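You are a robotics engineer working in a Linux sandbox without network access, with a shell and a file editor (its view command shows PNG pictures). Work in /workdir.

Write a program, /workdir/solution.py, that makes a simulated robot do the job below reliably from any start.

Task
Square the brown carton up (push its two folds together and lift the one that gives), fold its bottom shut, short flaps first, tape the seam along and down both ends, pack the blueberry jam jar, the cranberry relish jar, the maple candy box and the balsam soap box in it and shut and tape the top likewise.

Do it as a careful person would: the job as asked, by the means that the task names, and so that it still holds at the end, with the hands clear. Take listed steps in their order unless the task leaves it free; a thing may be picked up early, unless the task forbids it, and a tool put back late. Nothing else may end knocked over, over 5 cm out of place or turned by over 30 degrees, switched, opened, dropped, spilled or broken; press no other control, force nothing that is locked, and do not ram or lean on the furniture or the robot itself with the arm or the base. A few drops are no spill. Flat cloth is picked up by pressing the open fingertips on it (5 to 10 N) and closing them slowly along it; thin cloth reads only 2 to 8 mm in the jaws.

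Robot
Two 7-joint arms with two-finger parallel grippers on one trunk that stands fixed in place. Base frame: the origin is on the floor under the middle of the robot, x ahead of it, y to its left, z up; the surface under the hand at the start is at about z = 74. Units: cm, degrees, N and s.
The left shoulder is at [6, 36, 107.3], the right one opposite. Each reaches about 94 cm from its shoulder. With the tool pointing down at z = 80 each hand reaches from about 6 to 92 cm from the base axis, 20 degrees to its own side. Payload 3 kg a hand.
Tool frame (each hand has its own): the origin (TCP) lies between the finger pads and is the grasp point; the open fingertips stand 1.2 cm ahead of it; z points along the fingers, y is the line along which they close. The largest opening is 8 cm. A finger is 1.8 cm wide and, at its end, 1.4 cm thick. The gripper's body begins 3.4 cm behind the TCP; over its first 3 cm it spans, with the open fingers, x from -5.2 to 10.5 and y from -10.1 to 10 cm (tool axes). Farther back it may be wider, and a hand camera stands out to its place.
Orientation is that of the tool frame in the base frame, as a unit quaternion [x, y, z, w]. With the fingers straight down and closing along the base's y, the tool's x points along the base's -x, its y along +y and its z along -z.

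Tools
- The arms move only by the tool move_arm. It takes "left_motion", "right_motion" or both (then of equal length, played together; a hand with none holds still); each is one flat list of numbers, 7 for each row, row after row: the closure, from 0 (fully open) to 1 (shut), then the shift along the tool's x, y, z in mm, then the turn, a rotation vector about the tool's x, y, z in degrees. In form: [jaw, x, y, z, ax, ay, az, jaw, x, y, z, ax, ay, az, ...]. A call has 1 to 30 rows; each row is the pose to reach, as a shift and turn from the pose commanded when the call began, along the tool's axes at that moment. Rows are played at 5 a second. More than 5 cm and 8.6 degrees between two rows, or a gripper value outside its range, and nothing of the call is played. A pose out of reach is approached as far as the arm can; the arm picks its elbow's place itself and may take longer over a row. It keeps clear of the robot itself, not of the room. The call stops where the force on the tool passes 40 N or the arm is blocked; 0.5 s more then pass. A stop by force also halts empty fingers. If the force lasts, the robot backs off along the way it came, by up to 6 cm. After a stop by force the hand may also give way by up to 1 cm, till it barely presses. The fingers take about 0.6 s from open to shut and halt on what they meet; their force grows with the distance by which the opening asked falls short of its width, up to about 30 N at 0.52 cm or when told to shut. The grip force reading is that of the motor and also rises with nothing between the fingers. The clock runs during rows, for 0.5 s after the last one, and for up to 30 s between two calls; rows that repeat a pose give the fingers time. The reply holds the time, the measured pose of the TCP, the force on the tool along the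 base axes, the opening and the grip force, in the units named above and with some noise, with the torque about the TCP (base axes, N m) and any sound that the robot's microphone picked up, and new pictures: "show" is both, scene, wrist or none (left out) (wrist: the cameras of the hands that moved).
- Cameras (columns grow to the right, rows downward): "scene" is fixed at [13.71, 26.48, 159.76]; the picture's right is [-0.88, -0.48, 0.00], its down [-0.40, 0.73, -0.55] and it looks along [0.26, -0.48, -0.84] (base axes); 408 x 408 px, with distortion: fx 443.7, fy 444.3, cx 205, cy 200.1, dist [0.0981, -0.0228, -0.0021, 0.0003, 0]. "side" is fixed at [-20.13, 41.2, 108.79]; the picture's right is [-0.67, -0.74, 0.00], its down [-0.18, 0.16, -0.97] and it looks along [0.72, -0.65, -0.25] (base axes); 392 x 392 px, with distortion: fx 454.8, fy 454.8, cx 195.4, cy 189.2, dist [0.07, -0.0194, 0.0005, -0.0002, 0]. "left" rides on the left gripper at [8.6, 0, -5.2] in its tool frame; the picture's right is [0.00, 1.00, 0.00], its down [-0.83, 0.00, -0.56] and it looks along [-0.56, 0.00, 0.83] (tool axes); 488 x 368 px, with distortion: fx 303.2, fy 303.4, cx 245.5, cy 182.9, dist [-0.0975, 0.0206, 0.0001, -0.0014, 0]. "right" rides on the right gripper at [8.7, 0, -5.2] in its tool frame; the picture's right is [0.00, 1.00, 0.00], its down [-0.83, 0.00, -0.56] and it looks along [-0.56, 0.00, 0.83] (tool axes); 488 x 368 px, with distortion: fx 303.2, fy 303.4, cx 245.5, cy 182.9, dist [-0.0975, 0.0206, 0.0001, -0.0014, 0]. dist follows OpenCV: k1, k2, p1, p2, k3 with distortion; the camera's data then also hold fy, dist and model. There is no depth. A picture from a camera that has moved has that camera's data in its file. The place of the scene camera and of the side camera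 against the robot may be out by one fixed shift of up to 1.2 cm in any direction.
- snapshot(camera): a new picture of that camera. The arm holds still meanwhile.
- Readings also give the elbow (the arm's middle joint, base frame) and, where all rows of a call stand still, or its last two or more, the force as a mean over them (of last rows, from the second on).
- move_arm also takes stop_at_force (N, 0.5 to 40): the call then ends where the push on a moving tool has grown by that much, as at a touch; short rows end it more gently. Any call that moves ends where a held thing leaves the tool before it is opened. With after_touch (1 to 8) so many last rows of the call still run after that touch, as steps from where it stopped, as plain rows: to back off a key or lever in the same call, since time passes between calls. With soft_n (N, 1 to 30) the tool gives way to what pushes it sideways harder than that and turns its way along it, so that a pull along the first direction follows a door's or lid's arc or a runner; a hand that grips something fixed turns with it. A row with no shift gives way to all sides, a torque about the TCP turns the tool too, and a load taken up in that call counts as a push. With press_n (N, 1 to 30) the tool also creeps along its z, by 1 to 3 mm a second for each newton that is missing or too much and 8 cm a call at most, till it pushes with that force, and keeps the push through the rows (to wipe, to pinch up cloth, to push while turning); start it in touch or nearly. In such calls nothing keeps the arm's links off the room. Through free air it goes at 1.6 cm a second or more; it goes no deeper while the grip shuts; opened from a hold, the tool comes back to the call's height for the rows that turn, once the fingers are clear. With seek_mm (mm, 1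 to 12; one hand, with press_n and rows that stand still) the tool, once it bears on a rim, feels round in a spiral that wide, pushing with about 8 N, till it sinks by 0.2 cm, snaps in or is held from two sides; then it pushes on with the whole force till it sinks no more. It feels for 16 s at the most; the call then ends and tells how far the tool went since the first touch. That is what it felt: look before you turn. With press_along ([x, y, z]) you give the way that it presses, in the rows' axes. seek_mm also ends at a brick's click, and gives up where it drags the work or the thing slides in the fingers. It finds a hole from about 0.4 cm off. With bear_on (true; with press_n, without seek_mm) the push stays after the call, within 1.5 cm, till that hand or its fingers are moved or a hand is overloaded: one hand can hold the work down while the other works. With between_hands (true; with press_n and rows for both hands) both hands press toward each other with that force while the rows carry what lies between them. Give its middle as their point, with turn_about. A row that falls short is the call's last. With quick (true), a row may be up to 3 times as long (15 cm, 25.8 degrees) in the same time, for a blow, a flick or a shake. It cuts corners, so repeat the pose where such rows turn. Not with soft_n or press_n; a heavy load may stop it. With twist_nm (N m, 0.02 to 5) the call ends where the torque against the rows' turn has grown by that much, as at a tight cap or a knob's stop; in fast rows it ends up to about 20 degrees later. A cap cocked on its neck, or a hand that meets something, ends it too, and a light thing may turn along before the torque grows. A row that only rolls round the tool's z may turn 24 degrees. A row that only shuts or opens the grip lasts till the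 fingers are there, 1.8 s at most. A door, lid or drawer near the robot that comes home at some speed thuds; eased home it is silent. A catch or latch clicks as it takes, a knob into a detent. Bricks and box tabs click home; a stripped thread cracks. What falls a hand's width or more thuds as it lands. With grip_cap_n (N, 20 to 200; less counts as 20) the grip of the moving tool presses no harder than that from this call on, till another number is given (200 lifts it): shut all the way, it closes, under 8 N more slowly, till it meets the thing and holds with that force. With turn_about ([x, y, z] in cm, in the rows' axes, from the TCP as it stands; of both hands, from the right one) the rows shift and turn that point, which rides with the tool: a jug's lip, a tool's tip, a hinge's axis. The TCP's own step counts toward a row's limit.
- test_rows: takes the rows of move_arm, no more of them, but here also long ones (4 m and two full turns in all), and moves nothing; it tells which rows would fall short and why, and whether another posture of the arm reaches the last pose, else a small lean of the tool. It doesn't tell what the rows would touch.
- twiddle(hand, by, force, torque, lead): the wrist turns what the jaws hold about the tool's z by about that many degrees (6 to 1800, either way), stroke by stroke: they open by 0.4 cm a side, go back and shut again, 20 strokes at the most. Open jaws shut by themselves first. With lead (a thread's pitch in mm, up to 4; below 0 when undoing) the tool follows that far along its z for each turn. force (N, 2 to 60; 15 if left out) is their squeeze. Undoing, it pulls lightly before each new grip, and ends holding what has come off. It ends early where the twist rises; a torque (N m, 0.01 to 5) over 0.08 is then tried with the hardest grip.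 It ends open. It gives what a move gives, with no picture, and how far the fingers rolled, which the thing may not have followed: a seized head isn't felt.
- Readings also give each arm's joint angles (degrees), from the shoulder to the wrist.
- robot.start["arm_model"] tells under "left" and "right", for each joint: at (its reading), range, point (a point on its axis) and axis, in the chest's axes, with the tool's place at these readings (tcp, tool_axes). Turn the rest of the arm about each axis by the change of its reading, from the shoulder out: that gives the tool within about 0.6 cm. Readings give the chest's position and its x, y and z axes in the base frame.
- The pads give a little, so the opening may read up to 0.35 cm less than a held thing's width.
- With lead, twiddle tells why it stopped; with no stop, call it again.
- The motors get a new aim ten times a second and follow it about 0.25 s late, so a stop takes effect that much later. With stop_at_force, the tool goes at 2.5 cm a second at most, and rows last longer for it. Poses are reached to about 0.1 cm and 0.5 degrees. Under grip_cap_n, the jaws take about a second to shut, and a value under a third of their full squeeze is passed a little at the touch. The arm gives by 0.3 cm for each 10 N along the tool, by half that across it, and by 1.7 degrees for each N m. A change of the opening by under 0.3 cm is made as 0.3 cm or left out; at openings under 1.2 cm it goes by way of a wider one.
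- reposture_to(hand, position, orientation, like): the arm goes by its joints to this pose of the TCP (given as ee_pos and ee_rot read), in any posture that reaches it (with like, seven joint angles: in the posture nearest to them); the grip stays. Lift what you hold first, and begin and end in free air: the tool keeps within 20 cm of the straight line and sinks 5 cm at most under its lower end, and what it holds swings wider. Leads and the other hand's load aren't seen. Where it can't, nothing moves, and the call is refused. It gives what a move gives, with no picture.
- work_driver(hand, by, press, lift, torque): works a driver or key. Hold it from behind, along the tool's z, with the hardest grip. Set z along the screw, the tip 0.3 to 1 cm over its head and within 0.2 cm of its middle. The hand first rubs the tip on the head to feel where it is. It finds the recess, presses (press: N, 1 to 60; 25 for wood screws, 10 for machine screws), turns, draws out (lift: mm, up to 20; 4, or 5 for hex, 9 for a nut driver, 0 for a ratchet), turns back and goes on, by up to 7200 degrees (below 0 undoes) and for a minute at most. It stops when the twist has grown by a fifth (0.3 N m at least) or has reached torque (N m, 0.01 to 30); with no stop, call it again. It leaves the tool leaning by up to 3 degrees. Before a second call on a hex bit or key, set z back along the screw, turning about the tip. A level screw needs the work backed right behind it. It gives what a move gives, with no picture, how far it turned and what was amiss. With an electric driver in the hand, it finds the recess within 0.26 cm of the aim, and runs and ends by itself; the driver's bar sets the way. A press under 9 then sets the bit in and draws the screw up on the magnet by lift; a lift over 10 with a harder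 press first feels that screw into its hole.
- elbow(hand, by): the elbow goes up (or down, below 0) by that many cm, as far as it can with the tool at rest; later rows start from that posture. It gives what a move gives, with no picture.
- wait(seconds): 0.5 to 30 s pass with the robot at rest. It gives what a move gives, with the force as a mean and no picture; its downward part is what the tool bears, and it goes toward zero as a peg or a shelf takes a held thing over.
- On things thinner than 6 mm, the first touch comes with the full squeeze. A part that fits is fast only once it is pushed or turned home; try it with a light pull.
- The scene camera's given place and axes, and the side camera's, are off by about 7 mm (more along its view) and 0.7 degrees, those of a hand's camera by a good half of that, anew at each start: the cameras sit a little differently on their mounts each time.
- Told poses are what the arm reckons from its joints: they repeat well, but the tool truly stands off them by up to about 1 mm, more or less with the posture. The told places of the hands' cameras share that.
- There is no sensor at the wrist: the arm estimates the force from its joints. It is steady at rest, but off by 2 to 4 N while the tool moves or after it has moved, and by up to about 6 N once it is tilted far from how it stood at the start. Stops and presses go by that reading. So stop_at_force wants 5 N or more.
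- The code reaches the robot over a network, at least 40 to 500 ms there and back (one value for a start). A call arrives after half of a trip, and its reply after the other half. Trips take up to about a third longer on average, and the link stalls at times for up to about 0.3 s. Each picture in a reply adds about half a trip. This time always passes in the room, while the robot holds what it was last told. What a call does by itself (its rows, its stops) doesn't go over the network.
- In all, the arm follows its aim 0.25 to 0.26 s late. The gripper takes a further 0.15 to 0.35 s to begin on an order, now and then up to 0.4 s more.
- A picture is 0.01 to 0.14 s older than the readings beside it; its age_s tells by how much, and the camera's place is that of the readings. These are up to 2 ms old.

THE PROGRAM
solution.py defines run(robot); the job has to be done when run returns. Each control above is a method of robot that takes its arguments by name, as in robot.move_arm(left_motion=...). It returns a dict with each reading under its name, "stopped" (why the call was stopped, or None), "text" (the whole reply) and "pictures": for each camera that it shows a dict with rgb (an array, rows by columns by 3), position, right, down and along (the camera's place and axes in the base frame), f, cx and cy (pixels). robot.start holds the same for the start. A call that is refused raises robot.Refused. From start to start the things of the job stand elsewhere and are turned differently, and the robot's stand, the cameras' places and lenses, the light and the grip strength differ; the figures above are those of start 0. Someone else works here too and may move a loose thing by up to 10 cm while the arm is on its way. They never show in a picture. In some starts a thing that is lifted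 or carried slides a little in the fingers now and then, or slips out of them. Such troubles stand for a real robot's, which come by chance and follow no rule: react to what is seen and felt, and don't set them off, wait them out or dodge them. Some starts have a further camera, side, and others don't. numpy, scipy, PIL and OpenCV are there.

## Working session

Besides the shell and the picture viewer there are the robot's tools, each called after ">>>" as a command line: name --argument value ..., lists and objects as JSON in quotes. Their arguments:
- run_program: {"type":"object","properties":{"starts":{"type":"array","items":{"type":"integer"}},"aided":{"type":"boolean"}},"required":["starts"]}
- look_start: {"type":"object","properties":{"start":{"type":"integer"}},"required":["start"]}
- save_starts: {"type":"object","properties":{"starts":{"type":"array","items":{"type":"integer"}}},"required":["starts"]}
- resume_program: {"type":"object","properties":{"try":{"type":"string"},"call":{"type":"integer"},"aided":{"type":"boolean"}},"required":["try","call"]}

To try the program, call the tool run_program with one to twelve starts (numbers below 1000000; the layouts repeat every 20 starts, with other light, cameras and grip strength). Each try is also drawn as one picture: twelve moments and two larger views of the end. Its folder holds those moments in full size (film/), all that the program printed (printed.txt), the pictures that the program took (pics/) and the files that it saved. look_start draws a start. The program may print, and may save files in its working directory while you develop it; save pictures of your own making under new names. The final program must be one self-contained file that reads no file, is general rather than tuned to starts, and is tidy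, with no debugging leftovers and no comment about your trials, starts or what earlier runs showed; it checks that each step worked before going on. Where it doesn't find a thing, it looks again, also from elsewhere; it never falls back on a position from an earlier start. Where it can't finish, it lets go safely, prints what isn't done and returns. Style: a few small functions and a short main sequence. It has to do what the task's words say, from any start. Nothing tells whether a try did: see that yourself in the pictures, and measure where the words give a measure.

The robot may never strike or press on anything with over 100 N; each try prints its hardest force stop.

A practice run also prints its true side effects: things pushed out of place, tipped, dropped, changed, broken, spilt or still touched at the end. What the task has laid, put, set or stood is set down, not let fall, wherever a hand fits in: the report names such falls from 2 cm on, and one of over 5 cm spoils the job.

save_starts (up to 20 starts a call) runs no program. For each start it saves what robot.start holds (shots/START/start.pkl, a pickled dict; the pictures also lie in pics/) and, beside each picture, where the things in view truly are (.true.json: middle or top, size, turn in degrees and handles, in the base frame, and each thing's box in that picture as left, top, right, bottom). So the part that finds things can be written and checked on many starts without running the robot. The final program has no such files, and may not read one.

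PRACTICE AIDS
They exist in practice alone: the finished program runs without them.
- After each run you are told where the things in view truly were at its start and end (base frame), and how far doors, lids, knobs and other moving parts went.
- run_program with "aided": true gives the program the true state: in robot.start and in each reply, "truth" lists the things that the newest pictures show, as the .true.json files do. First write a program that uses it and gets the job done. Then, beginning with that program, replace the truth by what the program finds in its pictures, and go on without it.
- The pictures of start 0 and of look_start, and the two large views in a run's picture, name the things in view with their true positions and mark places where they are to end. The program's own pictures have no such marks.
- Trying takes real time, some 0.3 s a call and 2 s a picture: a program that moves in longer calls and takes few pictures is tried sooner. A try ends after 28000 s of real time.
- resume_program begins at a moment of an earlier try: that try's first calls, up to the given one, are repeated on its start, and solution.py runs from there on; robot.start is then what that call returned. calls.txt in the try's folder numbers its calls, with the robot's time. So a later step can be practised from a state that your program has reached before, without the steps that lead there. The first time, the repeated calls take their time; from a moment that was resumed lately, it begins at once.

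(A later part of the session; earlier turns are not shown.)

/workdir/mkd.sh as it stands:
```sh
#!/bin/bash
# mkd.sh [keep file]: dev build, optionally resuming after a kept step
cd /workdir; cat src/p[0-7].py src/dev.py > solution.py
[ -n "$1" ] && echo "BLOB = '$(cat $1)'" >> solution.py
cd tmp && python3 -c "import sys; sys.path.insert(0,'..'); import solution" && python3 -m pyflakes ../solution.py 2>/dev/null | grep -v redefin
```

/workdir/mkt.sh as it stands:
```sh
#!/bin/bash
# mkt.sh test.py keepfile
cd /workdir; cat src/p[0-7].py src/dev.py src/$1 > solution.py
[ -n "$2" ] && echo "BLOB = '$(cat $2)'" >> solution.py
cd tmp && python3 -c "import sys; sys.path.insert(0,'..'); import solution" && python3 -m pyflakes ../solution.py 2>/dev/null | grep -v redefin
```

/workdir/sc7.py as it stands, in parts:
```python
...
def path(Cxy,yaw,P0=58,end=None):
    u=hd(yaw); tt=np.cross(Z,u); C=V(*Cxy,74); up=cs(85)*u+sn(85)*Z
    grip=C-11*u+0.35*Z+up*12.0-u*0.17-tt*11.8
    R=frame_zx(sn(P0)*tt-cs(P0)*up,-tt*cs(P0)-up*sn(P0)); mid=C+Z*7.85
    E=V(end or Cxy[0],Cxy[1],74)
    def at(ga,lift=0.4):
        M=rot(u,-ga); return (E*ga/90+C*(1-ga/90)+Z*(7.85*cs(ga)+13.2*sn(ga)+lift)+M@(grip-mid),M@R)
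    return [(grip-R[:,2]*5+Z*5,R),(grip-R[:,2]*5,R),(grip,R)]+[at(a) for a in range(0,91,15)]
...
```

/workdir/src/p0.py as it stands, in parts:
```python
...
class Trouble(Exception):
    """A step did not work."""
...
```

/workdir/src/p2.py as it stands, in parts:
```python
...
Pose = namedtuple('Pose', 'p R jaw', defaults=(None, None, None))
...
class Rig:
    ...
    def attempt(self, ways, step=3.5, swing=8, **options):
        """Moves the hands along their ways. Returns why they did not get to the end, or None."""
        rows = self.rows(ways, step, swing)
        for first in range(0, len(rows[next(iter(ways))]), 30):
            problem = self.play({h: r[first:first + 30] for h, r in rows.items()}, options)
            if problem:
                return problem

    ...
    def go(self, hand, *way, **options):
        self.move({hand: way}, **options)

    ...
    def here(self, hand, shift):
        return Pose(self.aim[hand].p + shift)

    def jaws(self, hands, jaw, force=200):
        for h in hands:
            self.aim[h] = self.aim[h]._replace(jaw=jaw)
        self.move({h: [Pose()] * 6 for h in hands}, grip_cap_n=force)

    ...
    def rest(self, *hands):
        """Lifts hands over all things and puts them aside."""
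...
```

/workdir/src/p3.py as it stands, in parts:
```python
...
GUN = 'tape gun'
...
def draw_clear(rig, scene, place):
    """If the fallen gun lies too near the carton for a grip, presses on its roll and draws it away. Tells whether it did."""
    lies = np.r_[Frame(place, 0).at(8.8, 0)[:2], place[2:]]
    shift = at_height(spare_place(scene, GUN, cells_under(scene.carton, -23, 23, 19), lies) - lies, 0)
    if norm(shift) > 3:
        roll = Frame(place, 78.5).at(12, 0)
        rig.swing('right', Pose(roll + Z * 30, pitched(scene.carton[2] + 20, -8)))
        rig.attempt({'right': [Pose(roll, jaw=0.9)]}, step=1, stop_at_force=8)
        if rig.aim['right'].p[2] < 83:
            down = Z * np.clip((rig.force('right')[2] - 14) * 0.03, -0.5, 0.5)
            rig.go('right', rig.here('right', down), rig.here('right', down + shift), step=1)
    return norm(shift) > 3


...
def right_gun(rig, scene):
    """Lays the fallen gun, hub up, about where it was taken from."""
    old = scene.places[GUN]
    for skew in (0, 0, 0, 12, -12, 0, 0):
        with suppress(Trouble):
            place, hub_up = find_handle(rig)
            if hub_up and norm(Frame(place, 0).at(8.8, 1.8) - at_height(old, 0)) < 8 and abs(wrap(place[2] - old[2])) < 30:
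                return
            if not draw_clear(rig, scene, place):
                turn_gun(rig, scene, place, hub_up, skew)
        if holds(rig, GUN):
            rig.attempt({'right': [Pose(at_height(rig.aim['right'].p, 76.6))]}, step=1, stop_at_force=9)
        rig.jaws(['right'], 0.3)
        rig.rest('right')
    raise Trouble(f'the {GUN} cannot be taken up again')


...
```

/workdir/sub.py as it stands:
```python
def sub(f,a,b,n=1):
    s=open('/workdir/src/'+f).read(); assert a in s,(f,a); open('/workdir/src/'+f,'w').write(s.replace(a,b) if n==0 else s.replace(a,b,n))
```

View /workdir/runs/069_start137/film.png

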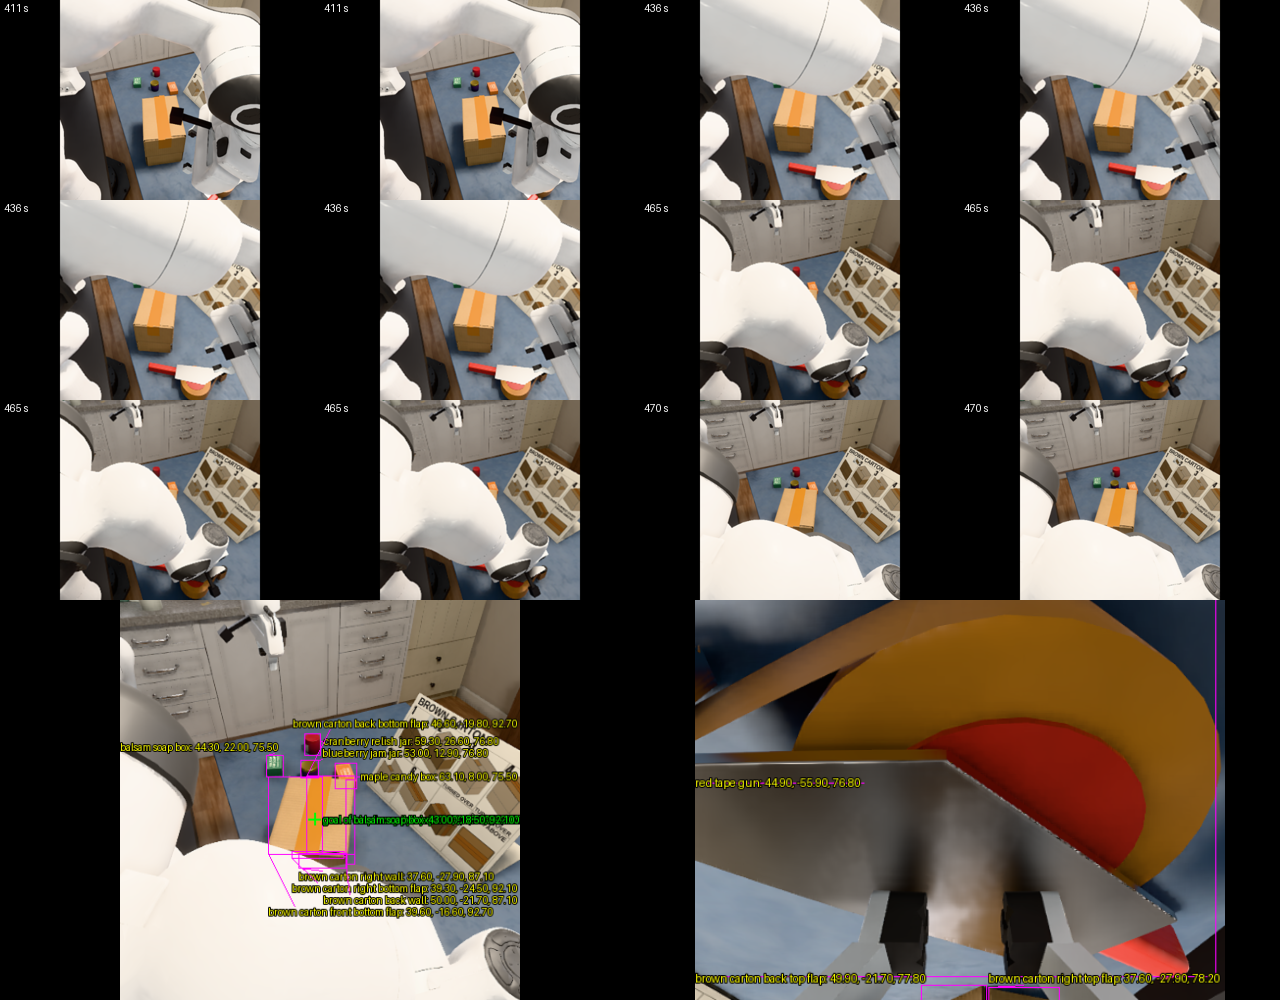

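```bash
cd /workdir; cat > tmp/ed.py <<'EOF'
import sys; sys.path.insert(0,'/workdir')
from sub import sub
sub('p3.py', """            rig.go('right', rig.here('right', down), rig.here('right', down + shift), step=1)
""", """            rig.attempt({'right': [rig.here('right', down), rig.here('right', down + shift)]}, step=1)
        rig.go('right', rig.here('right', Z * 4))
""")
sub('p3.py', """        rig.jaws(['right'], 0.3)
        rig.rest('right')
    raise Trouble(f'the {GUN} cannot""", """        rig.attempt({'right': [Pose(jaw=0.3)] * 6})
        rig.rest('right')
    raise Trouble(f'the {GUN} cannot""")
EOF
python3 tmp/ed.py; ./mkt.sh t8.py runs/064_start137/keep_4.txt
```

```text
(no output)
```

>>> resume_program --try "064_start137" --call 181 --aided true

```text
start 137: the program ran to its end; ended at 745 s after 172 calls; force stops 0; side effects: gift gun on the floor; picture: runs/070_start137/film.png
truly, at the start (base frame, cm): brown carton middle [50.9, -10.3, 74.2], turned -104.0 degrees; blueberry jam jar middle [52.6, 10.0, 76.8], turned -164.0 degrees; brown carton inside top [46.1, -9.2, 81.8], turned -104.0 degrees; cranberry relish jar middle [59.3, 26.6, 76.8], turned -134.0 degrees; maple candy box middle [40.5, 9.2, 75.5], turned -102.0 degrees; balsam soap box middle [44.3, 22.0, 75.5], turned 72.0 degrees; carton leaflet middle [80.8, -16.0, 87.3], turned -81.0 degrees; brown carton front top flap middle [60.1, -12.5, 74.2], turned to 0.0 degrees (shut 90.0, open 0.0); brown carton back top flap middle [56.6, -27.1, 75.1], turned to 0.0 degrees (shut 90.0, open 0.0); brown carton left top flap middle [60.5, -9.0, 74.8], turned to 0.0 degrees (shut 90.0, open 0.0); brown carton right top flap middle [55.4, -30.4,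 74.4], turned to -0.0 degrees (shut 90.0, open 0.0); brown carton left wall middle [51.8, -6.9, 74.8], turned to 2.0 degrees (shut 90.0, open 0.0); brown carton back wall middle [47.4, -24.9, 75.1], turned to 178.0 degrees (shut 90.0, open 0.0); brown carton right wall middle [46.6, -28.4, 74.4], turned to 2.0 degrees (shut 90.0, open 0.0); brown carton left bottom flap middle [43.0, -4.8, 74.8], turned to 0.0 degrees (shut 90.0, open 0.0); brown carton front bottom flap middle [41.8, -8.1, 74.2], turned to 0.0 degrees (shut 90.0, open 0.0)
truly, at the end (base frame, cm): brown carton middle [35.6, -21.4, 87.1], turned -108.0 degrees; blueberry jam jar middle [53.0, 12.9, 76.8], turned -164.0 degrees; brown carton inside top [42.9, -23.7, 92.1], turned -108.0 degrees; cranberry relish jar middle [59.3, 26.6, 76.8], turned -134.0 degrees; maple candy box middle [63.1, 8.0, 75.5], turned -101.0 degrees; balsam soap box middle [44.3, 22.0, 75.5], turned 72.0 degrees; brown carton right bottom flap middle [40.5, -30.4, 92.1], turned to 93.3 degrees (shut 90.0, open 0.0); brown carton right wall middle [39.5, -34.1, 87.1], turned to 92.4 degrees (shut 90.0, open 0.0); brown carton back bottom flap middle [46.7, -24.3, 92.7], turned to 90.4 degrees (shut 90.0, open 0.0); brown carton front bottom flap middle [39.2, -22.5, 92.7], turned to 90.4 degrees (shut 90.0, open 0.0); brown carton back wall middle [50.4, -25.5, 87.1], turned to 87.6 degrees (shut 90.0, open 0.0); brown carton right top flap middle [39.5, -34.0, 78.2], turned to 0.4 degrees (shut 90.0, open 0.0); brown carton left wall middle [46.4, -12.8, 87.1], turned to 92.4 degrees (shut 90.0, open 0.0); brown carton left bottom flap middle [45.4, -16.4, 92.0], turned to 94.8 degrees (shut 90.0, open 0.0); brown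 carton back top flap middle [50.3, -25.4, 77.8], turned to 0.8 degrees (shut 90.0, open 0.0)
truly, parts that move: brown carton front top flap turns from 90 (shut) to 0 (open) degrees: 0 at the start, 0 to 0.8 on the way, 0.8 at the end; brown carton back top flap turns from 90 (shut) to 0 (open) degrees: 0 at the start, 0 to 0.8 on the way, 0.8 at the end; brown carton left top flap turns from 90 (shut) to 0 (open) degrees: 0 at the start, 0 to 0 on the way, 0 at the end; brown carton right top flap turns from 90 (shut) to 0 (open) degrees: -0 at the start, -0 to 0.4 on the way, 0.4 at the end; brown carton left wall turns from 90 (shut) to 0 (open) degrees: 2 at the start, 2 to 92.4 on the way, 92.4 at the end; brown carton back wall turns from 90 (shut) to 0 (open) degrees: 178 at the start, 87.6 to 178 on the way, 87.6 at the end; brown carton right wall turns from 90 (shut) to 0 (open) degrees: 2 at the start, 2 to 92.4 on the way, 92.4 at the end; brown carton left bottom flap turns from 90 (shut) to 0 (open) degrees: 0 at the start, 0 to 94.9 on the way, 94.8 at the end
```

```bash
cd /workdir; cut -c1-200 runs/070_start137/log.txt
```

```text
#189 took tape gun [ 53.08 -51.01  18.02] ([52.9, -51.1, 78.9], 18.0, 0) o 2.2
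    ~190 t=428.5 tape gun rel [-4.12  1.78  0.94] z 87 tilt 0 o 2.2 g 41.7 F [-0.1 -0.4 -3.4] T [ 0.05  0.26 -0.09]
  !191 move_arm in ['<module>', 'run'] heard: thud
    ~191 t=433.0 tape gun rel [-22.63  -2.89  22.22] z 107 tilt 176 o 2.9 g 0.0 F [-1.3 -1.1  1. ] T [-0.2  -0.15  0.09]
DROP 0.75 15 [ 44.66 -52.88 107.38]
#199 handle (array([ 36.02, -38.24, -29.89,   0.  ]), np.False_) 0.98 ([43.6, -44.6, 76.7], -30.0, 176)
  !201 move_arm in ['right_gun', 'draw_clear'] stopped in row 30 (right hand): the force on the tool changed by as much as was asked
#203 drawn True [-0.7  0.2  0.8] [ 48.8  -57.56  84.84] [ 48.8  -57.55  84.83]
#210 handle (array([ 38.43, -51.1 , -32.19,   0.  ]), np.False_) 0.98 ([45.8, -57.7, 76.7], -32.0, 176)
#210 drawn False [ 1.  -0.5  3.1] [ 35.96 -54.68 108.83] [ 35.94 -54.72 108.85]
#220 laid 2.2 [-0.4  1.5  2.1]
#228 handle (array([ 45.77, -55.32,  17.92,   0.  ]), np.True_) 0.81 ([54.6, -50.7, 76.9], 18.0, 0)
#232 righted [ 54.74 -50.57  17.92   0.  ] ([54.6, -50.7, 76.9], 18.0, 0)
#234 KEEP 175 t=549
#242 took tape gun [ 54.72 -50.5   18.08] ([54.5, -50.6, 78.9], 18.0, 1) o 2.2
    ~243 t=568.7 tape gun rel [-4.21  1.76  0.95] z 87 tilt 1 o 2.2 g 41.8 F [ 0.2 -0.7 -3.9] T [ 0.08  0.19 -0.15]
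  !244 move_arm in ['<module>', 'run'] heard: thud, thud, thud, thud
    ~244 t=572.6 tape gun rel [-12.03  -2.07   8.82] z 100 tilt 1 o 2.9 g 0.1 F [-0.8 -0.5  0.7] T [-0.1  -0.02 -0.01]
DROP 0.5 15 [ 47.24 -53.05  99.86]
e.inspect(rig, GUN); log(f'#{CALLS[0]} righted', scene.places[GUN], truth_of(GUN))
                                   ~~~~~~~~~^^^^^^^^^^^^
  File "solution.py", line 692, in right_gun
    raise Trouble(f'the {GUN} cannot be taken up again')
<run_path>.Trouble: the tape gun cannot be taken up again

#353 END t=744 | l [ 46.   21.9 110. ] F[-1. -1.  0.] o8.0 [21, -23, -1, 138, -1, 65, 20] | r [ 46. -56. 110.] F[-1.  1.  1.] o5.6 [-2, -20, -22, 134, -8, 65, -20]
```

```bash
cd /workdir; ./mkd.sh
```

```text
(no output)
```

>>> run_program --starts '[142,127,111,136,129,113,104,125]' --aided true

```text
start 142: the program ran to its end; ended at 1204 s after 517 calls; force stops 1, the hardest at 40 N; side effects: none; picture: runs/071_start142/film.png
truly, at the start (base frame, cm): brown carton middle [39.1, -18.5, 74.2], turned -86.0 degrees; blueberry jam jar middle [52.7, 1.0, 76.8], turned -85.0 degrees; brown carton inside top [34.2, -18.8, 81.8], turned -86.0 degrees; cranberry relish jar middle [53.7, 10.2, 76.8], turned -114.0 degrees; maple candy box middle [37.0, 1.6, 75.5], turned -63.0 degrees; balsam soap box middle [38.6, 13.9, 75.5], turned 29.0 degrees; brown carton back top flap middle [49.6, -32.7, 75.1], turned to 0.0 degrees (shut 90.0, open 0.0); carton leaflet middle [74.7, -19.8, 87.3], turned -94.0 degrees; brown carton back wall middle [40.3, -33.4, 75.1], turned to 178.0 degrees (shut 90.0, open 0.0); brown carton front top flap middle [48.5, -17.7, 74.2], turned to 0.0 degrees (shut 90.0, open 0.0); brown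 carton right wall middle [40.5, -36.9, 74.4], turned to 2.0 degrees (shut 90.0, open 0.0); brown carton left top flap middle [47.8, -14.3, 74.8], turned to 0.0 degrees (shut 90.0, open 0.0); red tape gun middle [43.6, -54.6, 76.9], turned 22.0 degrees; brown carton left wall middle [38.8, -15.0, 74.8], turned to 2.0 degrees (shut 90.0, open 0.0); brown carton back bottom flap middle [30.9, -34.1, 75.1], turned to 0.0 degrees (shut 90.0, open 0.0); brown carton right bottom flap middle [31.6, -37.6, 74.4], turned to -0.0 degrees (shut 90.0, open 0.0)
truly, at the end (base frame, cm): brown carton middle [49.8, -26.5, 79.7], turned -110.0 degrees; blueberry jam jar middle [39.1, -22.1, 77.1], turned 24.0 degrees; brown carton inside top [42.5, -23.9, 74.8], turned -110.0 degrees; cranberry relish jar middle [46.0, -24.9, 77.1], turned -172.0 degrees; maple candy box middle [38.9, -29.6, 76.2], turned -15.0 degrees; balsam soap box middle [44.5, -16.8, 76.2], turned 153.0 degrees; red tape gun middle [43.8, -54.6, 76.9], turned 22.0 degrees; brown carton right top flap middle [40.3, -30.6, 84.8], turned to 92.3 degrees (shut 90.0, open 0.0); brown carton right wall middle [38.8, -34.2, 79.7], turned to 91.9 degrees (shut 90.0, open 0.0); brown carton front top flap middle [46.2, -25.2, 85.3], turned to 90.3 degrees (shut 90.0, open 0.0); brown carton back top flap middle [39.1, -22.1, 85.3], turned to 90.5 degrees (shut 90.0, open 0.0); brown carton right bottom flap middle [40.3, -30.6, 74.5], turned to 89.7 degrees (shut 90.0, open 0.0)
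truly, parts that move: brown carton back top flap turns from 90 (shut) to 0 (open) degrees: 0 at the start, -163.3 to 90.6 on the way, 90.5 at the end; brown carton back wall turns from 90 (shut) to 0 (open) degrees: 178 at the start, 45 to 178 on the way, 88.1 at the end; brown carton front top flap turns from 90 (shut) to 0 (open) degrees: 0 at the start, -158.2 to 90.4 on the way, 90.3 at the end; brown carton right wall turns from 90 (shut) to 0 (open) degrees: 2 at the start, 2 to 135 on the way, 91.9 at the end; brown carton left top flap turns from 90 (shut) to 0 (open) degrees: 0 at the start, -159.2 to 159.9 on the way, 97.5 at the end; brown carton left wall turns from 90 (shut) to 0 (open) degrees: 2 at the start, 2 to 135 on the way, 91.9 at the end; brown carton back bottom flap turns from 90 (shut) to 0 (open) degrees: 0 at the start, 0 to 90.4 on the way, 90 at the end; brown carton right bottom flap turns from 90 (shut) to 0 (open) degrees: -0 at the start, -0.2 to 151.9 on the way, 89.7 at the end
the tape gun slipped; it is taken up again
the tape gun slipped; it is taken up again
the tape gun slipped; it is taken up again
DONE

start 127: the program ran to its end; ended at 845 s after 369 calls; force stops 0; side effects: gift candy was dropped, not set down; maple candy box was let fall 6 cm into its place; picture: runs/071_start127/film.png
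truly, at the start (base frame, cm): brown carton middle [42.2, -9.6, 74.2], turned -81.0 degrees; blueberry jam jar middle [52.5, 7.7, 76.8], turned -65.0 degrees; brown carton inside top [37.3, -10.4, 81.8], turned -81.0 degrees; cranberry relish jar middle [51.5, 16.5, 76.8], turned -77.0 degrees; maple candy box middle [31.8, 8.7, 75.5], turned 148.0 degrees; balsam soap box middle [42.6, 13.1, 75.5], turned -65.0 degrees; brown carton back top flap middle [53.8, -23.0, 75.1], turned to 0.0 degrees (shut 90.0, open 0.0); brown carton back wall middle [44.5, -24.4, 75.1], turned to 178.0 degrees (shut 90.0, open 0.0); brown carton front top flap middle [51.5, -8.1, 74.2], turned to 0.0 degrees (shut 90.0, open 0.0); brown carton left top flap middle [50.6, -4.7, 74.8], turned to 0.0 degrees (shut 90.0, open 0.0); brown carton right wall middle [45.1, -27.9, 74.4], turned to 2.0 degrees (shut 90.0, open 0.0); carton leaflet middle [77.0, -21.6, 87.3], turned -100.0 degrees; brown carton left wall middle [41.7, -6.1, 74.8], turned to 2.0 degrees (shut 90.0, open 0.0); brown carton back bottom flap middle [35.3, -25.8, 75.1], turned to 0.0 degrees (shut 90.0, open 0.0); brown carton right bottom flap middle [36.2, -29.3, 74.4], turned to -0.0 degrees (shut 90.0, open 0.0); brown carton front bottom flap middle [33.0, -11.0, 74.2], turned to 0.0 degrees (shut 90.0, open 0.0)
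truly, at the end (base frame, cm): brown carton middle [50.8, -26.6, 79.7], turned -103.0 degrees; blueberry jam jar middle [39.9, -23.6, 77.1], turned 48.0 degrees; brown carton inside top [43.3, -24.9, 74.8], turned -103.0 degrees; cranberry relish jar middle [46.4, -25.5, 77.1], turned -148.0 degrees; maple candy box middle [44.2, -31.1, 76.2], turned 174.0 degrees; balsam soap box middle [44.1, -17.5, 76.2], turned -19.0 degrees; red tape gun middle [45.1, -49.5, 76.9], turned 12.0 degrees; brown carton right top flap middle [41.9, -31.9, 84.8], turned to 91.8 degrees (shut 90.0, open 0.0); brown carton right wall middle [40.9, -35.6, 79.7], turned to 92.3 degrees (shut 90.0, open 0.0); brown carton front top flap middle [47.1, -25.8, 85.3], turned to 90.3 degrees (shut 90.0, open 0.0); brown carton back top flap middle [39.7, -23.5, 85.3], turned to 90.5 degrees (shut 90.0, open 0.0)
truly, parts that move: brown carton back top flap turns from 90 (shut) to 0 (open) degrees: 0 at the start, -163.4 to 90.5 on the way, 90.5 at the end; brown carton back wall turns from 90 (shut) to 0 (open) degrees: 178 at the start, 45 to 178 on the way, 87.7 at the end; brown carton front top flap turns from 90 (shut) to 0 (open) degrees: 0 at the start, -155.2 to 90.4 on the way, 90.3 at the end; brown carton left top flap turns from 90 (shut) to 0 (open) degrees: 0 at the start, -159.3 to 160 on the way, 97.5 at the end; brown carton right wall turns from 90 (shut) to 0 (open) degrees: 2 at the start, 2 to 135 on the way, 92.3 at the end; brown carton left wall turns from 90 (shut) to 0 (open) degrees: 2 at the start, 2 to 135 on the way, 92.3 at the end; brown carton back bottom flap turns from 90 (shut) to 0 (open) degrees: 0 at the start, 0 to 90.5 on the way, 90 at the end; brown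 carton right bottom flap turns from 90 (shut) to 0 (open) degrees: -0 at the start, -0.1 to 150 on the way, 89.7 at the end
DONE

start 111: the program ran to its end; ended at 887 s after 358 calls; force stops 0; side effects: none; picture: runs/071_start111/film.png
truly, at the start (base frame, cm): brown carton middle [48.0, -4.0, 74.2], turned -90.0 degrees; blueberry jam jar middle [52.2, 15.1, 76.8], turned 102.0 degrees; brown carton inside top [43.0, -4.0, 81.8], turned -90.0 degrees; cranberry relish jar middle [53.1, 24.0, 76.8], turned -40.0 degrees; maple candy box middle [36.0, 18.7, 75.5], turned 67.0 degrees; balsam soap box middle [43.7, 29.7, 75.5], turned -169.0 degrees; carton leaflet middle [82.0, -11.5, 87.3], turned -90.0 degrees; brown carton back top flap middle [57.4, -19.0, 75.1], turned to 0.0 degrees (shut 90.0, open 0.0); brown carton right top flap middle [57.0, -22.5, 74.4], turned to -0.0 degrees (shut 90.0, open 0.0); brown carton front top flap middle [57.4, -4.0, 74.2], turned to 0.0 degrees (shut 90.0, open 0.0); brown carton back wall middle [48.0, -19.0, 75.1], turned to 178.0 degrees (shut 90.0, open 0.0); brown carton left top flap middle [57.0, -0.5, 74.8], turned to 0.0 degrees (shut 90.0, open 0.0); brown carton right wall middle [48.0, -22.5, 74.4], turned to 2.0 degrees (shut 90.0, open 0.0); brown carton left wall middle [48.0, -0.5, 74.8], turned to 2.0 degrees (shut 90.0, open 0.0); brown carton back bottom flap middle [38.6, -19.0, 75.1], turned to 0.0 degrees (shut 90.0, open 0.0); brown carton right bottom flap middle [39.0, -22.5, 74.4], turned to -0.0 degrees (shut 90.0, open 0.0)
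truly, at the end (base frame, cm): brown carton middle [51.1, -23.1, 79.7], turned -110.0 degrees; blueberry jam jar middle [40.0, -19.0, 77.1], turned -154.0 degrees; brown carton inside top [43.9, -20.5, 74.8], turned -110.0 degrees; cranberry relish jar middle [46.9, -21.7, 77.1], turned -126.0 degrees; maple candy box middle [39.9, -26.1, 76.2], turned 164.0 degrees; balsam soap box middle [45.6, -13.5, 76.2], turned 153.0 degrees; red tape gun middle [49.6, -44.8, 76.9], turned 9.0 degrees; brown carton right top flap middle [41.6, -27.1, 84.8], turned to 91.0 degrees (shut 90.0, open 0.0); brown carton right wall middle [40.1, -30.7, 79.7], turned to 92.2 degrees (shut 90.0, open 0.0); brown carton front top flap middle [47.5, -21.8, 85.3], turned to 90.3 degrees (shut 90.0, open 0.0); brown carton left top flap middle [46.4, -13.2, 84.7], turned to 93.7 degrees (shut 90.0, open 0.0); brown carton left wall middle [47.8, -9.7, 79.7], turned to 92.2 degrees (shut 90.0, open 0.0)
truly, parts that move: brown carton back top flap turns from 90 (shut) to 0 (open) degrees: 0 at the start, -163.4 to 90.4 on the way, 90.4 at the end; brown carton right top flap turns from 90 (shut) to 0 (open) degrees: -0 at the start, -162.5 to 154.3 on the way, 91 at the end; brown carton front top flap turns from 90 (shut) to 0 (open) degrees: 0 at the start, -154.4 to 90.4 on the way, 90.3 at the end; brown carton back wall turns from 90 (shut) to 0 (open) degrees: 178 at the start, 45 to 178 on the way, 87.8 at the end; brown carton left top flap turns from 90 (shut) to 0 (open) degrees: 0 at the start, -161.8 to 156.9 on the way, 93.7 at the end; brown carton right wall turns from 90 (shut) to 0 (open) degrees: 2 at the start, 2 to 135 on the way, 92.2 at the end; brown carton left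 wall turns from 90 (shut) to 0 (open) degrees: 2 at the start, 2 to 135 on the way, 92.2 at the end; brown carton back bottom flap turns from 90 (shut) to 0 (open) degrees: 0 at the start, 0 to 90.5 on the way, 90 at the end
DONE

start 136: the program ran to its end; ended at 887 s after 373 calls; force stops 0; side effects: none; picture: runs/071_start136/film.png
truly, at the start (base frame, cm): brown carton middle [44.4, -17.5, 74.2], turned -93.0 degrees; blueberry jam jar middle [59.0, -2.4, 76.8], turned 32.0 degrees; brown carton inside top [39.5, -17.2, 81.8], turned -93.0 degrees; cranberry relish jar middle [56.4, 17.1, 76.8], turned -167.0 degrees; maple candy box middle [44.2, 0.7, 75.5], turned -15.0 degrees; balsam soap box middle [47.0, 11.8, 75.5], turned -48.0 degrees; brown carton back wall middle [43.6, -32.4, 75.1], turned to 178.0 degrees (shut 90.0, open 0.0); brown carton back top flap middle [53.0, -32.9, 75.1], turned to 0.0 degrees (shut 90.0, open 0.0); brown carton right wall middle [43.4, -36.0, 74.4], turned to 2.0 degrees (shut 90.0, open 0.0); brown carton right top flap middle [52.4, -36.4, 74.4], turned to -0.0 degrees (shut 90.0, open 0.0); brown carton back bottom flap middle [34.2, -31.9, 75.1], turned to 0.0 degrees (shut 90.0, open 0.0); brown carton right bottom flap middle [34.5, -35.5, 74.4], turned to -0.0 degrees (shut 90.0, open 0.0); brown carton front top flap middle [53.8, -18.0, 74.2], turned to 0.0 degrees (shut 90.0, open 0.0); brown carton left wall middle [44.6, -14.0, 74.8], turned to 2.0 degrees (shut 90.0, open 0.0); brown carton left top flap middle [53.6, -14.4, 74.8], turned to 0.0 degrees (shut 90.0, open 0.0); brown carton front bottom flap middle [35.0, -17.0, 74.2], turned to 0.0 degrees (shut 90.0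, open 0.0)
truly, at the end (base frame, cm): brown carton middle [49.0, -26.8, 79.7], turned -111.0 degrees; blueberry jam jar middle [38.4, -22.1, 77.1], turned 126.0 degrees; brown carton inside top [41.9, -24.0, 74.8], turned -111.0 degrees; cranberry relish jar middle [45.0, -25.0, 77.1], turned 112.0 degrees; maple candy box middle [38.3, -30.0, 76.2], turned 165.0 degrees; balsam soap box middle [43.9, -16.8, 76.2], turned -27.0 degrees; red tape gun middle [50.1, -59.4, 76.9], turned 9.0 degrees; brown carton right top flap middle [39.4, -30.6, 84.8], turned to 91.3 degrees (shut 90.0, open 0.0); brown carton right wall middle [37.9, -34.1, 79.7], turned to 92.2 degrees (shut 90.0, open 0.0); brown carton front top flap middle [45.5, -25.4, 85.3], turned to 90.3 degrees (shut 90.0, open 0.0); brown carton back top flap middle [38.5, -22.0, 85.3], turned to 90.4 degrees (shut 90.0, open 0.0); brown carton right bottom flap middle [39.4, -30.6, 74.5], turned to 89.7 degrees (shut 90.0, open 0.0)
truly, parts that move: brown carton back wall turns from 90 (shut) to 0 (open) degrees: 178 at the start, 45 to 178 on the way, 87.8 at the end; brown carton back top flap turns from 90 (shut) to 0 (open) degrees: 0 at the start, -161.2 to 90.5 on the way, 90.4 at the end; brown carton right wall turns from 90 (shut) to 0 (open) degrees: 2 at the start, 2 to 135 on the way, 92.2 at the end; brown carton right top flap turns from 90 (shut) to 0 (open) degrees: -0 at the start, -162.9 to 154.1 on the way, 91.3 at the end; brown carton back bottom flap turns from 90 (shut) to 0 (open) degrees: 0 at the start, 0 to 90.4 on the way, 90 at the end; brown carton right bottom flap turns from 90 (shut) to 0 (open) degrees: -0 at the start, -0 to 154.8 on the way, 89.7 at the end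; brown carton front top flap turns from 90 (shut) to 0 (open) degrees: 0 at the start, -160.3 to 90.4 on the way, 90.3 at the end; brown carton left wall turns from 90 (shut) to 0 (open) degrees: 2 at the start, 2 to 135 on the way, 92.2 at the end
DONE

start 129: the program ran to its end; ended at 963 s after 377 calls; force stops 0; side effects: balsam soap box was let fall 2 cm into its place; picture: runs/071_start129/film.png
truly, at the start (base frame, cm): brown carton middle [38.8, -10.1, 74.2], turned -11.0 degrees; blueberry jam jar middle [50.5, 13.7, 76.8], turned -41.0 degrees; brown carton inside top [37.9, -14.9, 81.8], turned -11.0 degrees; cranberry relish jar middle [53.7, 30.1, 76.8], turned 58.0 degrees; maple candy box middle [32.8, 12.6, 75.5], turned 161.0 degrees; balsam soap box middle [39.4, 24.4, 75.5], turned -111.0 degrees; brown carton back wall middle [53.5, -13.0, 75.1], turned to 178.0 degrees (shut 90.0, open 0.0); carton leaflet middle [77.7, -10.6, 87.3], turned -97.0 degrees; brown carton back bottom flap middle [51.7, -22.2, 75.1], turned to 0.0 degrees (shut 90.0, open 0.0); brown carton right top flap middle [58.7, -4.8, 74.4], turned to -0.0 degrees (shut 90.0, open 0.0); brown carton back top flap middle [55.4, -3.8, 75.1], turned to 0.0 degrees (shut 90.0, open 0.0); red tape gun middle [45.2, -37.3, 76.9], turned 14.0 degrees; brown carton front bottom flap middle [37.0, -19.3, 74.2], turned to 0.0 degrees (shut 90.0, open 0.0); brown carton front top flap middle [40.7, -0.9, 74.2], turned to 0.0 degrees (shut 90.0, open 0.0); brown carton left wall middle [35.4, -9.4, 74.8], turned to 2.0 degrees (shut 90.0, open 0.0); brown carton left bottom flap middle [33.6, -18.2, 74.8], turned to 0.0 degrees (shut 90.0, open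 0.0)
truly, at the end (base frame, cm): brown carton middle [53.7, -16.0, 79.7], turned -109.0 degrees; blueberry jam jar middle [43.1, -11.9, 77.1], turned 66.0 degrees; brown carton inside top [46.4, -13.5, 74.8], turned -109.0 degrees; cranberry relish jar middle [49.9, -14.7, 77.1], turned -32.0 degrees; maple candy box middle [42.7, -19.0, 76.2], turned 166.0 degrees; balsam soap box middle [48.0, -6.3, 76.2], turned -25.0 degrees; brown carton left top flap middle [48.8, -6.2, 84.5], turned to 96.0 degrees (shut 90.0, open 0.0); red tape gun middle [45.3, -37.2, 76.9], turned 15.0 degrees; brown carton left wall middle [50.1, -2.6, 79.7], turned to 92.2 degrees (shut 90.0, open 0.0); brown carton back top flap middle [43.0, -11.7, 85.3], turned to 90.5 degrees (shut 90.0, open 0.0); brown carton right top flap middle [44.3, -20.3, 84.8], turned to 91.4 degrees (shut 90.0, open 0.0); brown carton right wall middle [42.9, -23.8, 79.7], turned to 92.2 degrees (shut 90.0, open 0.0); brown carton front top flap middle [50.1, -14.8, 85.3], turned to 90.3 degrees (shut 90.0, open 0.0); brown carton back wall middle [39.4, -10.5, 79.7], turned to 87.8 degrees (shut 90.0, open 0.0)
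truly, parts that move: brown carton back wall turns from 90 (shut) to 0 (open) degrees: 178 at the start, 45 to 178 on the way, 87.8 at the end; brown carton back bottom flap turns from 90 (shut) to 0 (open) degrees: 0 at the start, 0 to 90.4 on the way, 90 at the end; brown carton right top flap turns from 90 (shut) to 0 (open) degrees: -0 at the start, -163.3 to 151.7 on the way, 91.4 at the end; brown carton back top flap turns from 90 (shut) to 0 (open) degrees: 0 at the start, -163.8 to 90.5 on the way, 90.5 at the end; brown carton front bottom flap turns from 90 (shut) to 0 (open) degrees: 0 at the start, 0 to 90.4 on the way, 90.1 at the end; brown carton front top flap turns from 90 (shut) to 0 (open) degrees: 0 at the start, -162.9 to 90.4 on the way, 90.3 at the end; brown carton left wall turns from 90 (shut) to 0 (open) degrees: 2 at the start, 2 to 135 on the way, 92.2 at the end; brown carton left bottom flap turns from 90 (shut) to 0 (open) degrees: 0 at the start, -0.7 to 150.9 on the way, 89.7 at the end
DONE

start 113: the program ran to its end; ended at 969 s after 434 calls; force stops 0; side effects: none; picture: runs/071_start113/film.png
truly, at the start (base frame, cm): brown carton middle [41.9, -29.7, 74.2], turned -62.0 degrees; blueberry jam jar middle [59.5, -5.6, 76.8], turned -173.0 degrees; brown carton inside top [37.5, -32.1, 81.8], turned -62.0 degrees; cranberry relish jar middle [56.8, 9.3, 76.8], turned -96.0 degrees; maple candy box middle [38.3, -6.7, 75.5], turned 148.0 degrees; balsam soap box middle [43.2, 3.9, 75.5], turned -96.0 degrees; brown carton left bottom flap middle [32.3, -30.9, 74.8], turned to 0.0 degrees (shut 90.0, open 0.0); brown carton front bottom flap middle [33.6, -34.2, 74.2], turned to 0.0 degrees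 (shut 90.0, open 0.0); brown carton left wall middle [40.2, -26.6, 74.8], turned to 2.0 degrees (shut 90.0, open 0.0); brown carton back bottom flap middle [40.7, -47.3, 75.1], turned to 0.0 degrees (shut 90.0, open 0.0); brown carton back wall middle [49.0, -42.9, 75.1], turned to 178.0 degrees (shut 90.0, open 0.0); brown carton left top flap middle [48.1, -22.3, 74.8], turned to 0.0 degrees (shut 90.0, open 0.0); brown carton right bottom flap middle [42.7, -50.3, 74.4], turned to -0.0 degrees (shut 90.0, open 0.0); brown carton front top flap middle [50.1, -25.3, 74.2], turned to 0.0 degrees (shut 90.0, open 0.0); brown carton back top flap middle [57.3, -38.4, 75.1], turned to 0.0 degrees (shut 90.0, open 0.0); carton leaflet middle [80.9, -22.7, 87.3], turned -95.0 degrees
truly, at the end (base frame, cm): brown carton middle [49.9, -27.0, 79.7], turned -111.0 degrees; blueberry jam jar middle [40.2, -22.6, 77.1], turned -63.0 degrees; brown carton inside top [42.7, -24.3, 74.8], turned -111.0 degrees; cranberry relish jar middle [46.5, -25.2, 77.1], turned -171.0 degrees; maple candy box middle [38.9, -29.7, 76.2], turned 164.0 degrees; balsam soap box middle [44.6, -17.1, 76.2], turned -29.0 degrees; red tape gun middle [47.2, -63.5, 76.9], turned 19.0 degrees; brown carton right top flap middle [40.3, -31.0, 84.8], turned to 91.5 degrees (shut 90.0, open 0.0); brown carton right wall middle [38.8, -34.5, 79.7], turned to 92.3 degrees (shut 90.0, open 0.0); brown carton front top flap middle [46.3, -25.7, 85.3], turned to 90.3 degrees (shut 90.0, open 0.0); brown carton back top flap middle [39.3, -22.4, 85.3], turned to 90.5 degrees (shut 90.0, open 0.0); brown carton right bottom flap middle [40.3, -31.0, 74.5], turned to 89.7 degrees (shut 90.0, open 0.0)
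truly, parts that move: brown carton left bottom flap turns from 90 (shut) to 0 (open) degrees: 0 at the start, -1 to 154 on the way, 89.7 at the end; brown carton front bottom flap turns from 90 (shut) to 0 (open) degrees: 0 at the start, 0 to 90.4 on the way, 90 at the end; brown carton left wall turns from 90 (shut) to 0 (open) degrees: 2 at the start, 2 to 135 on the way, 92.3 at the end; brown carton back bottom flap turns from 90 (shut) to 0 (open) degrees: 0 at the start, 0 to 90.4 on the way, 90 at the end; brown carton back wall turns from 90 (shut) to 0 (open) degrees: 178 at the start, 45 to 178 on the way, 87.7 at the end; brown carton left top flap turns from 90 (shut) to 0 (open) degrees: 0 at the start, -160.5 to 159 on the way, 96 at the end; brown carton right bottom flap turns from 90 (shut) to 0 (open) degrees: -0 at the start, -0 to 153.5 on the way, 89.7 at the end; brown carton front top flap turns from 90 (shut) to 0 (open) degrees: 0 at the start, -160.8 to 90.4 on the way, 90.3 at the end
the maple candy box slipped; it is taken up again
the tape gun slipped; it is taken up again
DONE

start 104: the program ran to its end; ended at 821 s after 357 calls; force stops 0; side effects: none; picture: runs/071_start104/film.png
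truly, at the start (base frame, cm): brown carton middle [40.5, -11.3, 74.2], turned -101.0 degrees; blueberry jam jar middle [51.6, 14.1, 76.8], turned 64.0 degrees; brown carton inside top [35.6, -10.3, 81.8], turned -101.0 degrees; cranberry relish jar middle [51.6, 25.6, 76.8], turned -179.0 degrees; maple candy box middle [40.8, 9.9, 75.5], turned 135.0 degrees; balsam soap box middle [36.6, 19.6, 75.5], turned -4.0 degrees; carton leaflet middle [72.4, -17.2, 87.3], turned -97.0 degrees; brown carton left top flap middle [50.0, -9.5, 74.8], turned to 0.0 degrees (shut 90.0, open 0.0); brown carton front top flap middle [49.7, -13.0, 74.2], turned to 0.0 degrees (shut 90.0, open 0.0); brown carton back top flap middle [46.9, -27.7, 75.1], turned to 0.0 degrees (shut 90.0, open 0.0); brown carton left wall middle [41.1, -7.8, 74.8], turned to 2.0 degrees (shut 90.0, open 0.0); brown carton right top flap middle [45.9, -31.1, 74.4], turned to -0.0 degrees (shut 90.0, open 0.0); brown carton back wall middle [37.7, -26.0, 75.1], turned to 178.0 degrees (shut 90.0, open 0.0); brown carton right wall middle [37.0, -29.5, 74.4], turned to 2.0 degrees (shut 90.0, open 0.0); brown carton left bottom flap middle [32.3, -6.1, 74.8], turned to 0.0 degrees (shut 90.0, open 0.0); brown carton front bottom flap middle [31.3, -9.5, 74.2], turned to 0.0 degrees (shut 90.0, open 0.0)
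truly, at the end (base frame, cm): brown carton middle [49.6, -26.8, 79.7], turned -110.0 degrees; blueberry jam jar middle [39.1, -22.5, 77.1], turned 169.0 degrees; brown carton inside top [42.4, -24.1, 74.8], turned -110.0 degrees; cranberry relish jar middle [45.7, -25.0, 77.1], turned 94.0 degrees; maple candy box middle [38.7, -30.0, 76.2], turned -15.0 degrees; balsam soap box middle [44.1, -16.9, 76.2], turned -25.0 degrees; red tape gun middle [42.3, -49.3, 76.9], turned 13.0 degrees; brown carton right top flap middle [40.0, -30.8, 84.8], turned to 91.5 degrees (shut 90.0, open 0.0); brown carton right wall middle [38.6, -34.3, 79.7], turned to 92.3 degrees (shut 90.0, open 0.0); brown carton front top flap middle [46.0, -25.5, 85.3], turned to 90.3 degrees (shut 90.0, open 0.0); brown carton back top flap middle [38.9, -22.2, 85.3], turned to 90.5 degrees (shut 90.0, open 0.0)
truly, parts that move: brown carton left top flap turns from 90 (shut) to 0 (open) degrees: 0 at the start, -155.7 to 157.1 on the way, 95.7 at the end; brown carton front top flap turns from 90 (shut) to 0 (open) degrees: 0 at the start, -163.6 to 90.4 on the way, 90.3 at the end; brown carton back top flap turns from 90 (shut) to 0 (open) degrees: 0 at the start, -161.4 to 90.5 on the way, 90.5 at the end; brown carton left wall turns from 90 (shut) to 0 (open) degrees: 2 at the start, 2 to 135 on the way, 92.3 at the end; brown carton right top flap turns from 90 (shut) to 0 (open) degrees: -0 at the start, -163 to 154.5 on the way, 91.5 at the end; brown carton back wall turns from 90 (shut) to 0 (open) degrees: 178 at the start, 45 to 178 on the way, 87.7 at the end; brown carton right wall turns from 90 (shut) to 0 (open) degrees: 2 at the start, 2 to 135 on the way, 92.3 at the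 end; brown carton left bottom flap turns from 90 (shut) to 0 (open) degrees: 0 at the start, -0.2 to 152.5 on the way, 89.7 at the end
DONE

start 125: the program ran to its end; ended at 817 s after 338 calls; force stops 0; side effects: balsam soap box was let fall 2 cm into its place; picture: runs/071_start125/film.png
truly, at the start (base frame, cm): brown carton middle [44.5, -11.2, 74.2], turned -97.0 degrees; blueberry jam jar middle [49.2, 14.5, 76.8], turned 161.0 degrees; brown carton inside top [39.5, -10.6, 81.8], turned -97.0 degrees; cranberry relish jar middle [54.5, 26.2, 76.8], turned -32.0 degrees; maple candy box middle [31.3, 10.1, 75.5], turned 90.0 degrees; balsam soap box middle [37.1, 24.2, 75.5], turned 124.0 degrees; carton leaflet middle [74.6, -16.4, 87.3], turned -97.0 degrees; brown carton back top flap middle [52.0, -27.2, 75.1], turned to 0.0 degrees (shut 90.0, open 0.0); brown carton front top flap middle [53.8, -12.3, 74.2], turned to 0.0 degrees (shut 90.0, open 0.0); brown carton left top flap middle [53.8, -8.8, 74.8], turned to 0.0 degrees (shut 90.0, open 0.0); brown carton back wall middle [42.7, -26.1, 75.1], turned to 178.0 degrees (shut 90.0, open 0.0); brown carton left wall middle [44.9, -7.7, 74.8], turned to 2.0 degrees (shut 90.0, open 0.0); brown carton back bottom flap middle [33.4, -25.0, 75.1], turned to 0.0 degrees (shut 90.0, open 0.0); brown carton right bottom flap middle [33.3, -28.5, 74.4], turned to -0.0 degrees (shut 90.0, open 0.0); brown carton front bottom flap middle [35.1, -10.1, 74.2], turned to 0.0 degrees (shut 90.0, open 0.0); brown carton left bottom flap middle [35.9, -6.7, 74.8], turned to 0.0 degrees (shut 90.0, open 0.0)
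truly, at the end (base frame, cm): brown carton middle [49.4, -27.3, 79.7], turned -113.0 degrees; blueberry jam jar middle [39.0, -22.5, 77.1], turned -97.0 degrees; brown carton inside top [42.3, -24.3, 74.8], turned -113.0 degrees; cranberry relish jar middle [45.8, -25.5, 77.1], turned -123.0 degrees; maple candy box middle [38.2, -29.8, 76.2], turned 162.0 degrees; balsam soap box middle [44.4, -17.3, 76.2], turned 151.0 degrees; red tape gun middle [42.2, -50.3, 76.9], turned 8.0 degrees; brown carton right top flap middle [39.7, -30.8, 84.7], turned to 93.1 degrees (shut 90.0, open 0.0); brown carton right wall middle [38.0, -34.3, 79.7], turned to 92.2 degrees (shut 90.0, open 0.0); brown carton front top flap middle [45.8, -25.8, 85.3], turned to 90.4 degrees (shut 90.0, open 0.0); brown carton back top flap middle [39.0, -22.2, 85.3], turned to 90.3 degrees (shut 90.0, open 0.0); brown carton right bottom flap middle [39.7, -30.8, 74.5], turned to 89.7 degrees (shut 90.0, open 0.0)
truly, parts that move: brown carton back top flap turns from 90 (shut) to 0 (open) degrees: 0 at the start, -161 to 90.4 on the way, 90.3 at the end; brown carton front top flap turns from 90 (shut) to 0 (open) degrees: 0 at the start, -158.3 to 90.4 on the way, 90.4 at the end; brown carton left top flap turns from 90 (shut) to 0 (open) degrees: 0 at the start, -160.4 to 153 on the way, 90.8 at the end; brown carton back wall turns from 90 (shut) to 0 (open) degrees: 178 at the start, 45 to 178 on the way, 87.8 at the end; brown carton left wall turns from 90 (shut) to 0 (open) degrees: 2 at the start, 2 to 135 on the way, 92.2 at the end; brown carton back bottom flap turns from 90 (shut) to 0 (open) degrees: 0 at the start, 0 to 90.4 on the way, 90 at the end; brown carton right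 bottom flap turns from 90 (shut) to 0 (open) degrees: -0 at the start, -0.2 to 154.8 on the way, 89.7 at the end; brown carton front bottom flap turns from 90 (shut) to 0 (open) degrees: 0 at the start, 0 to 90.4 on the way, 90 at the end
DONE
```

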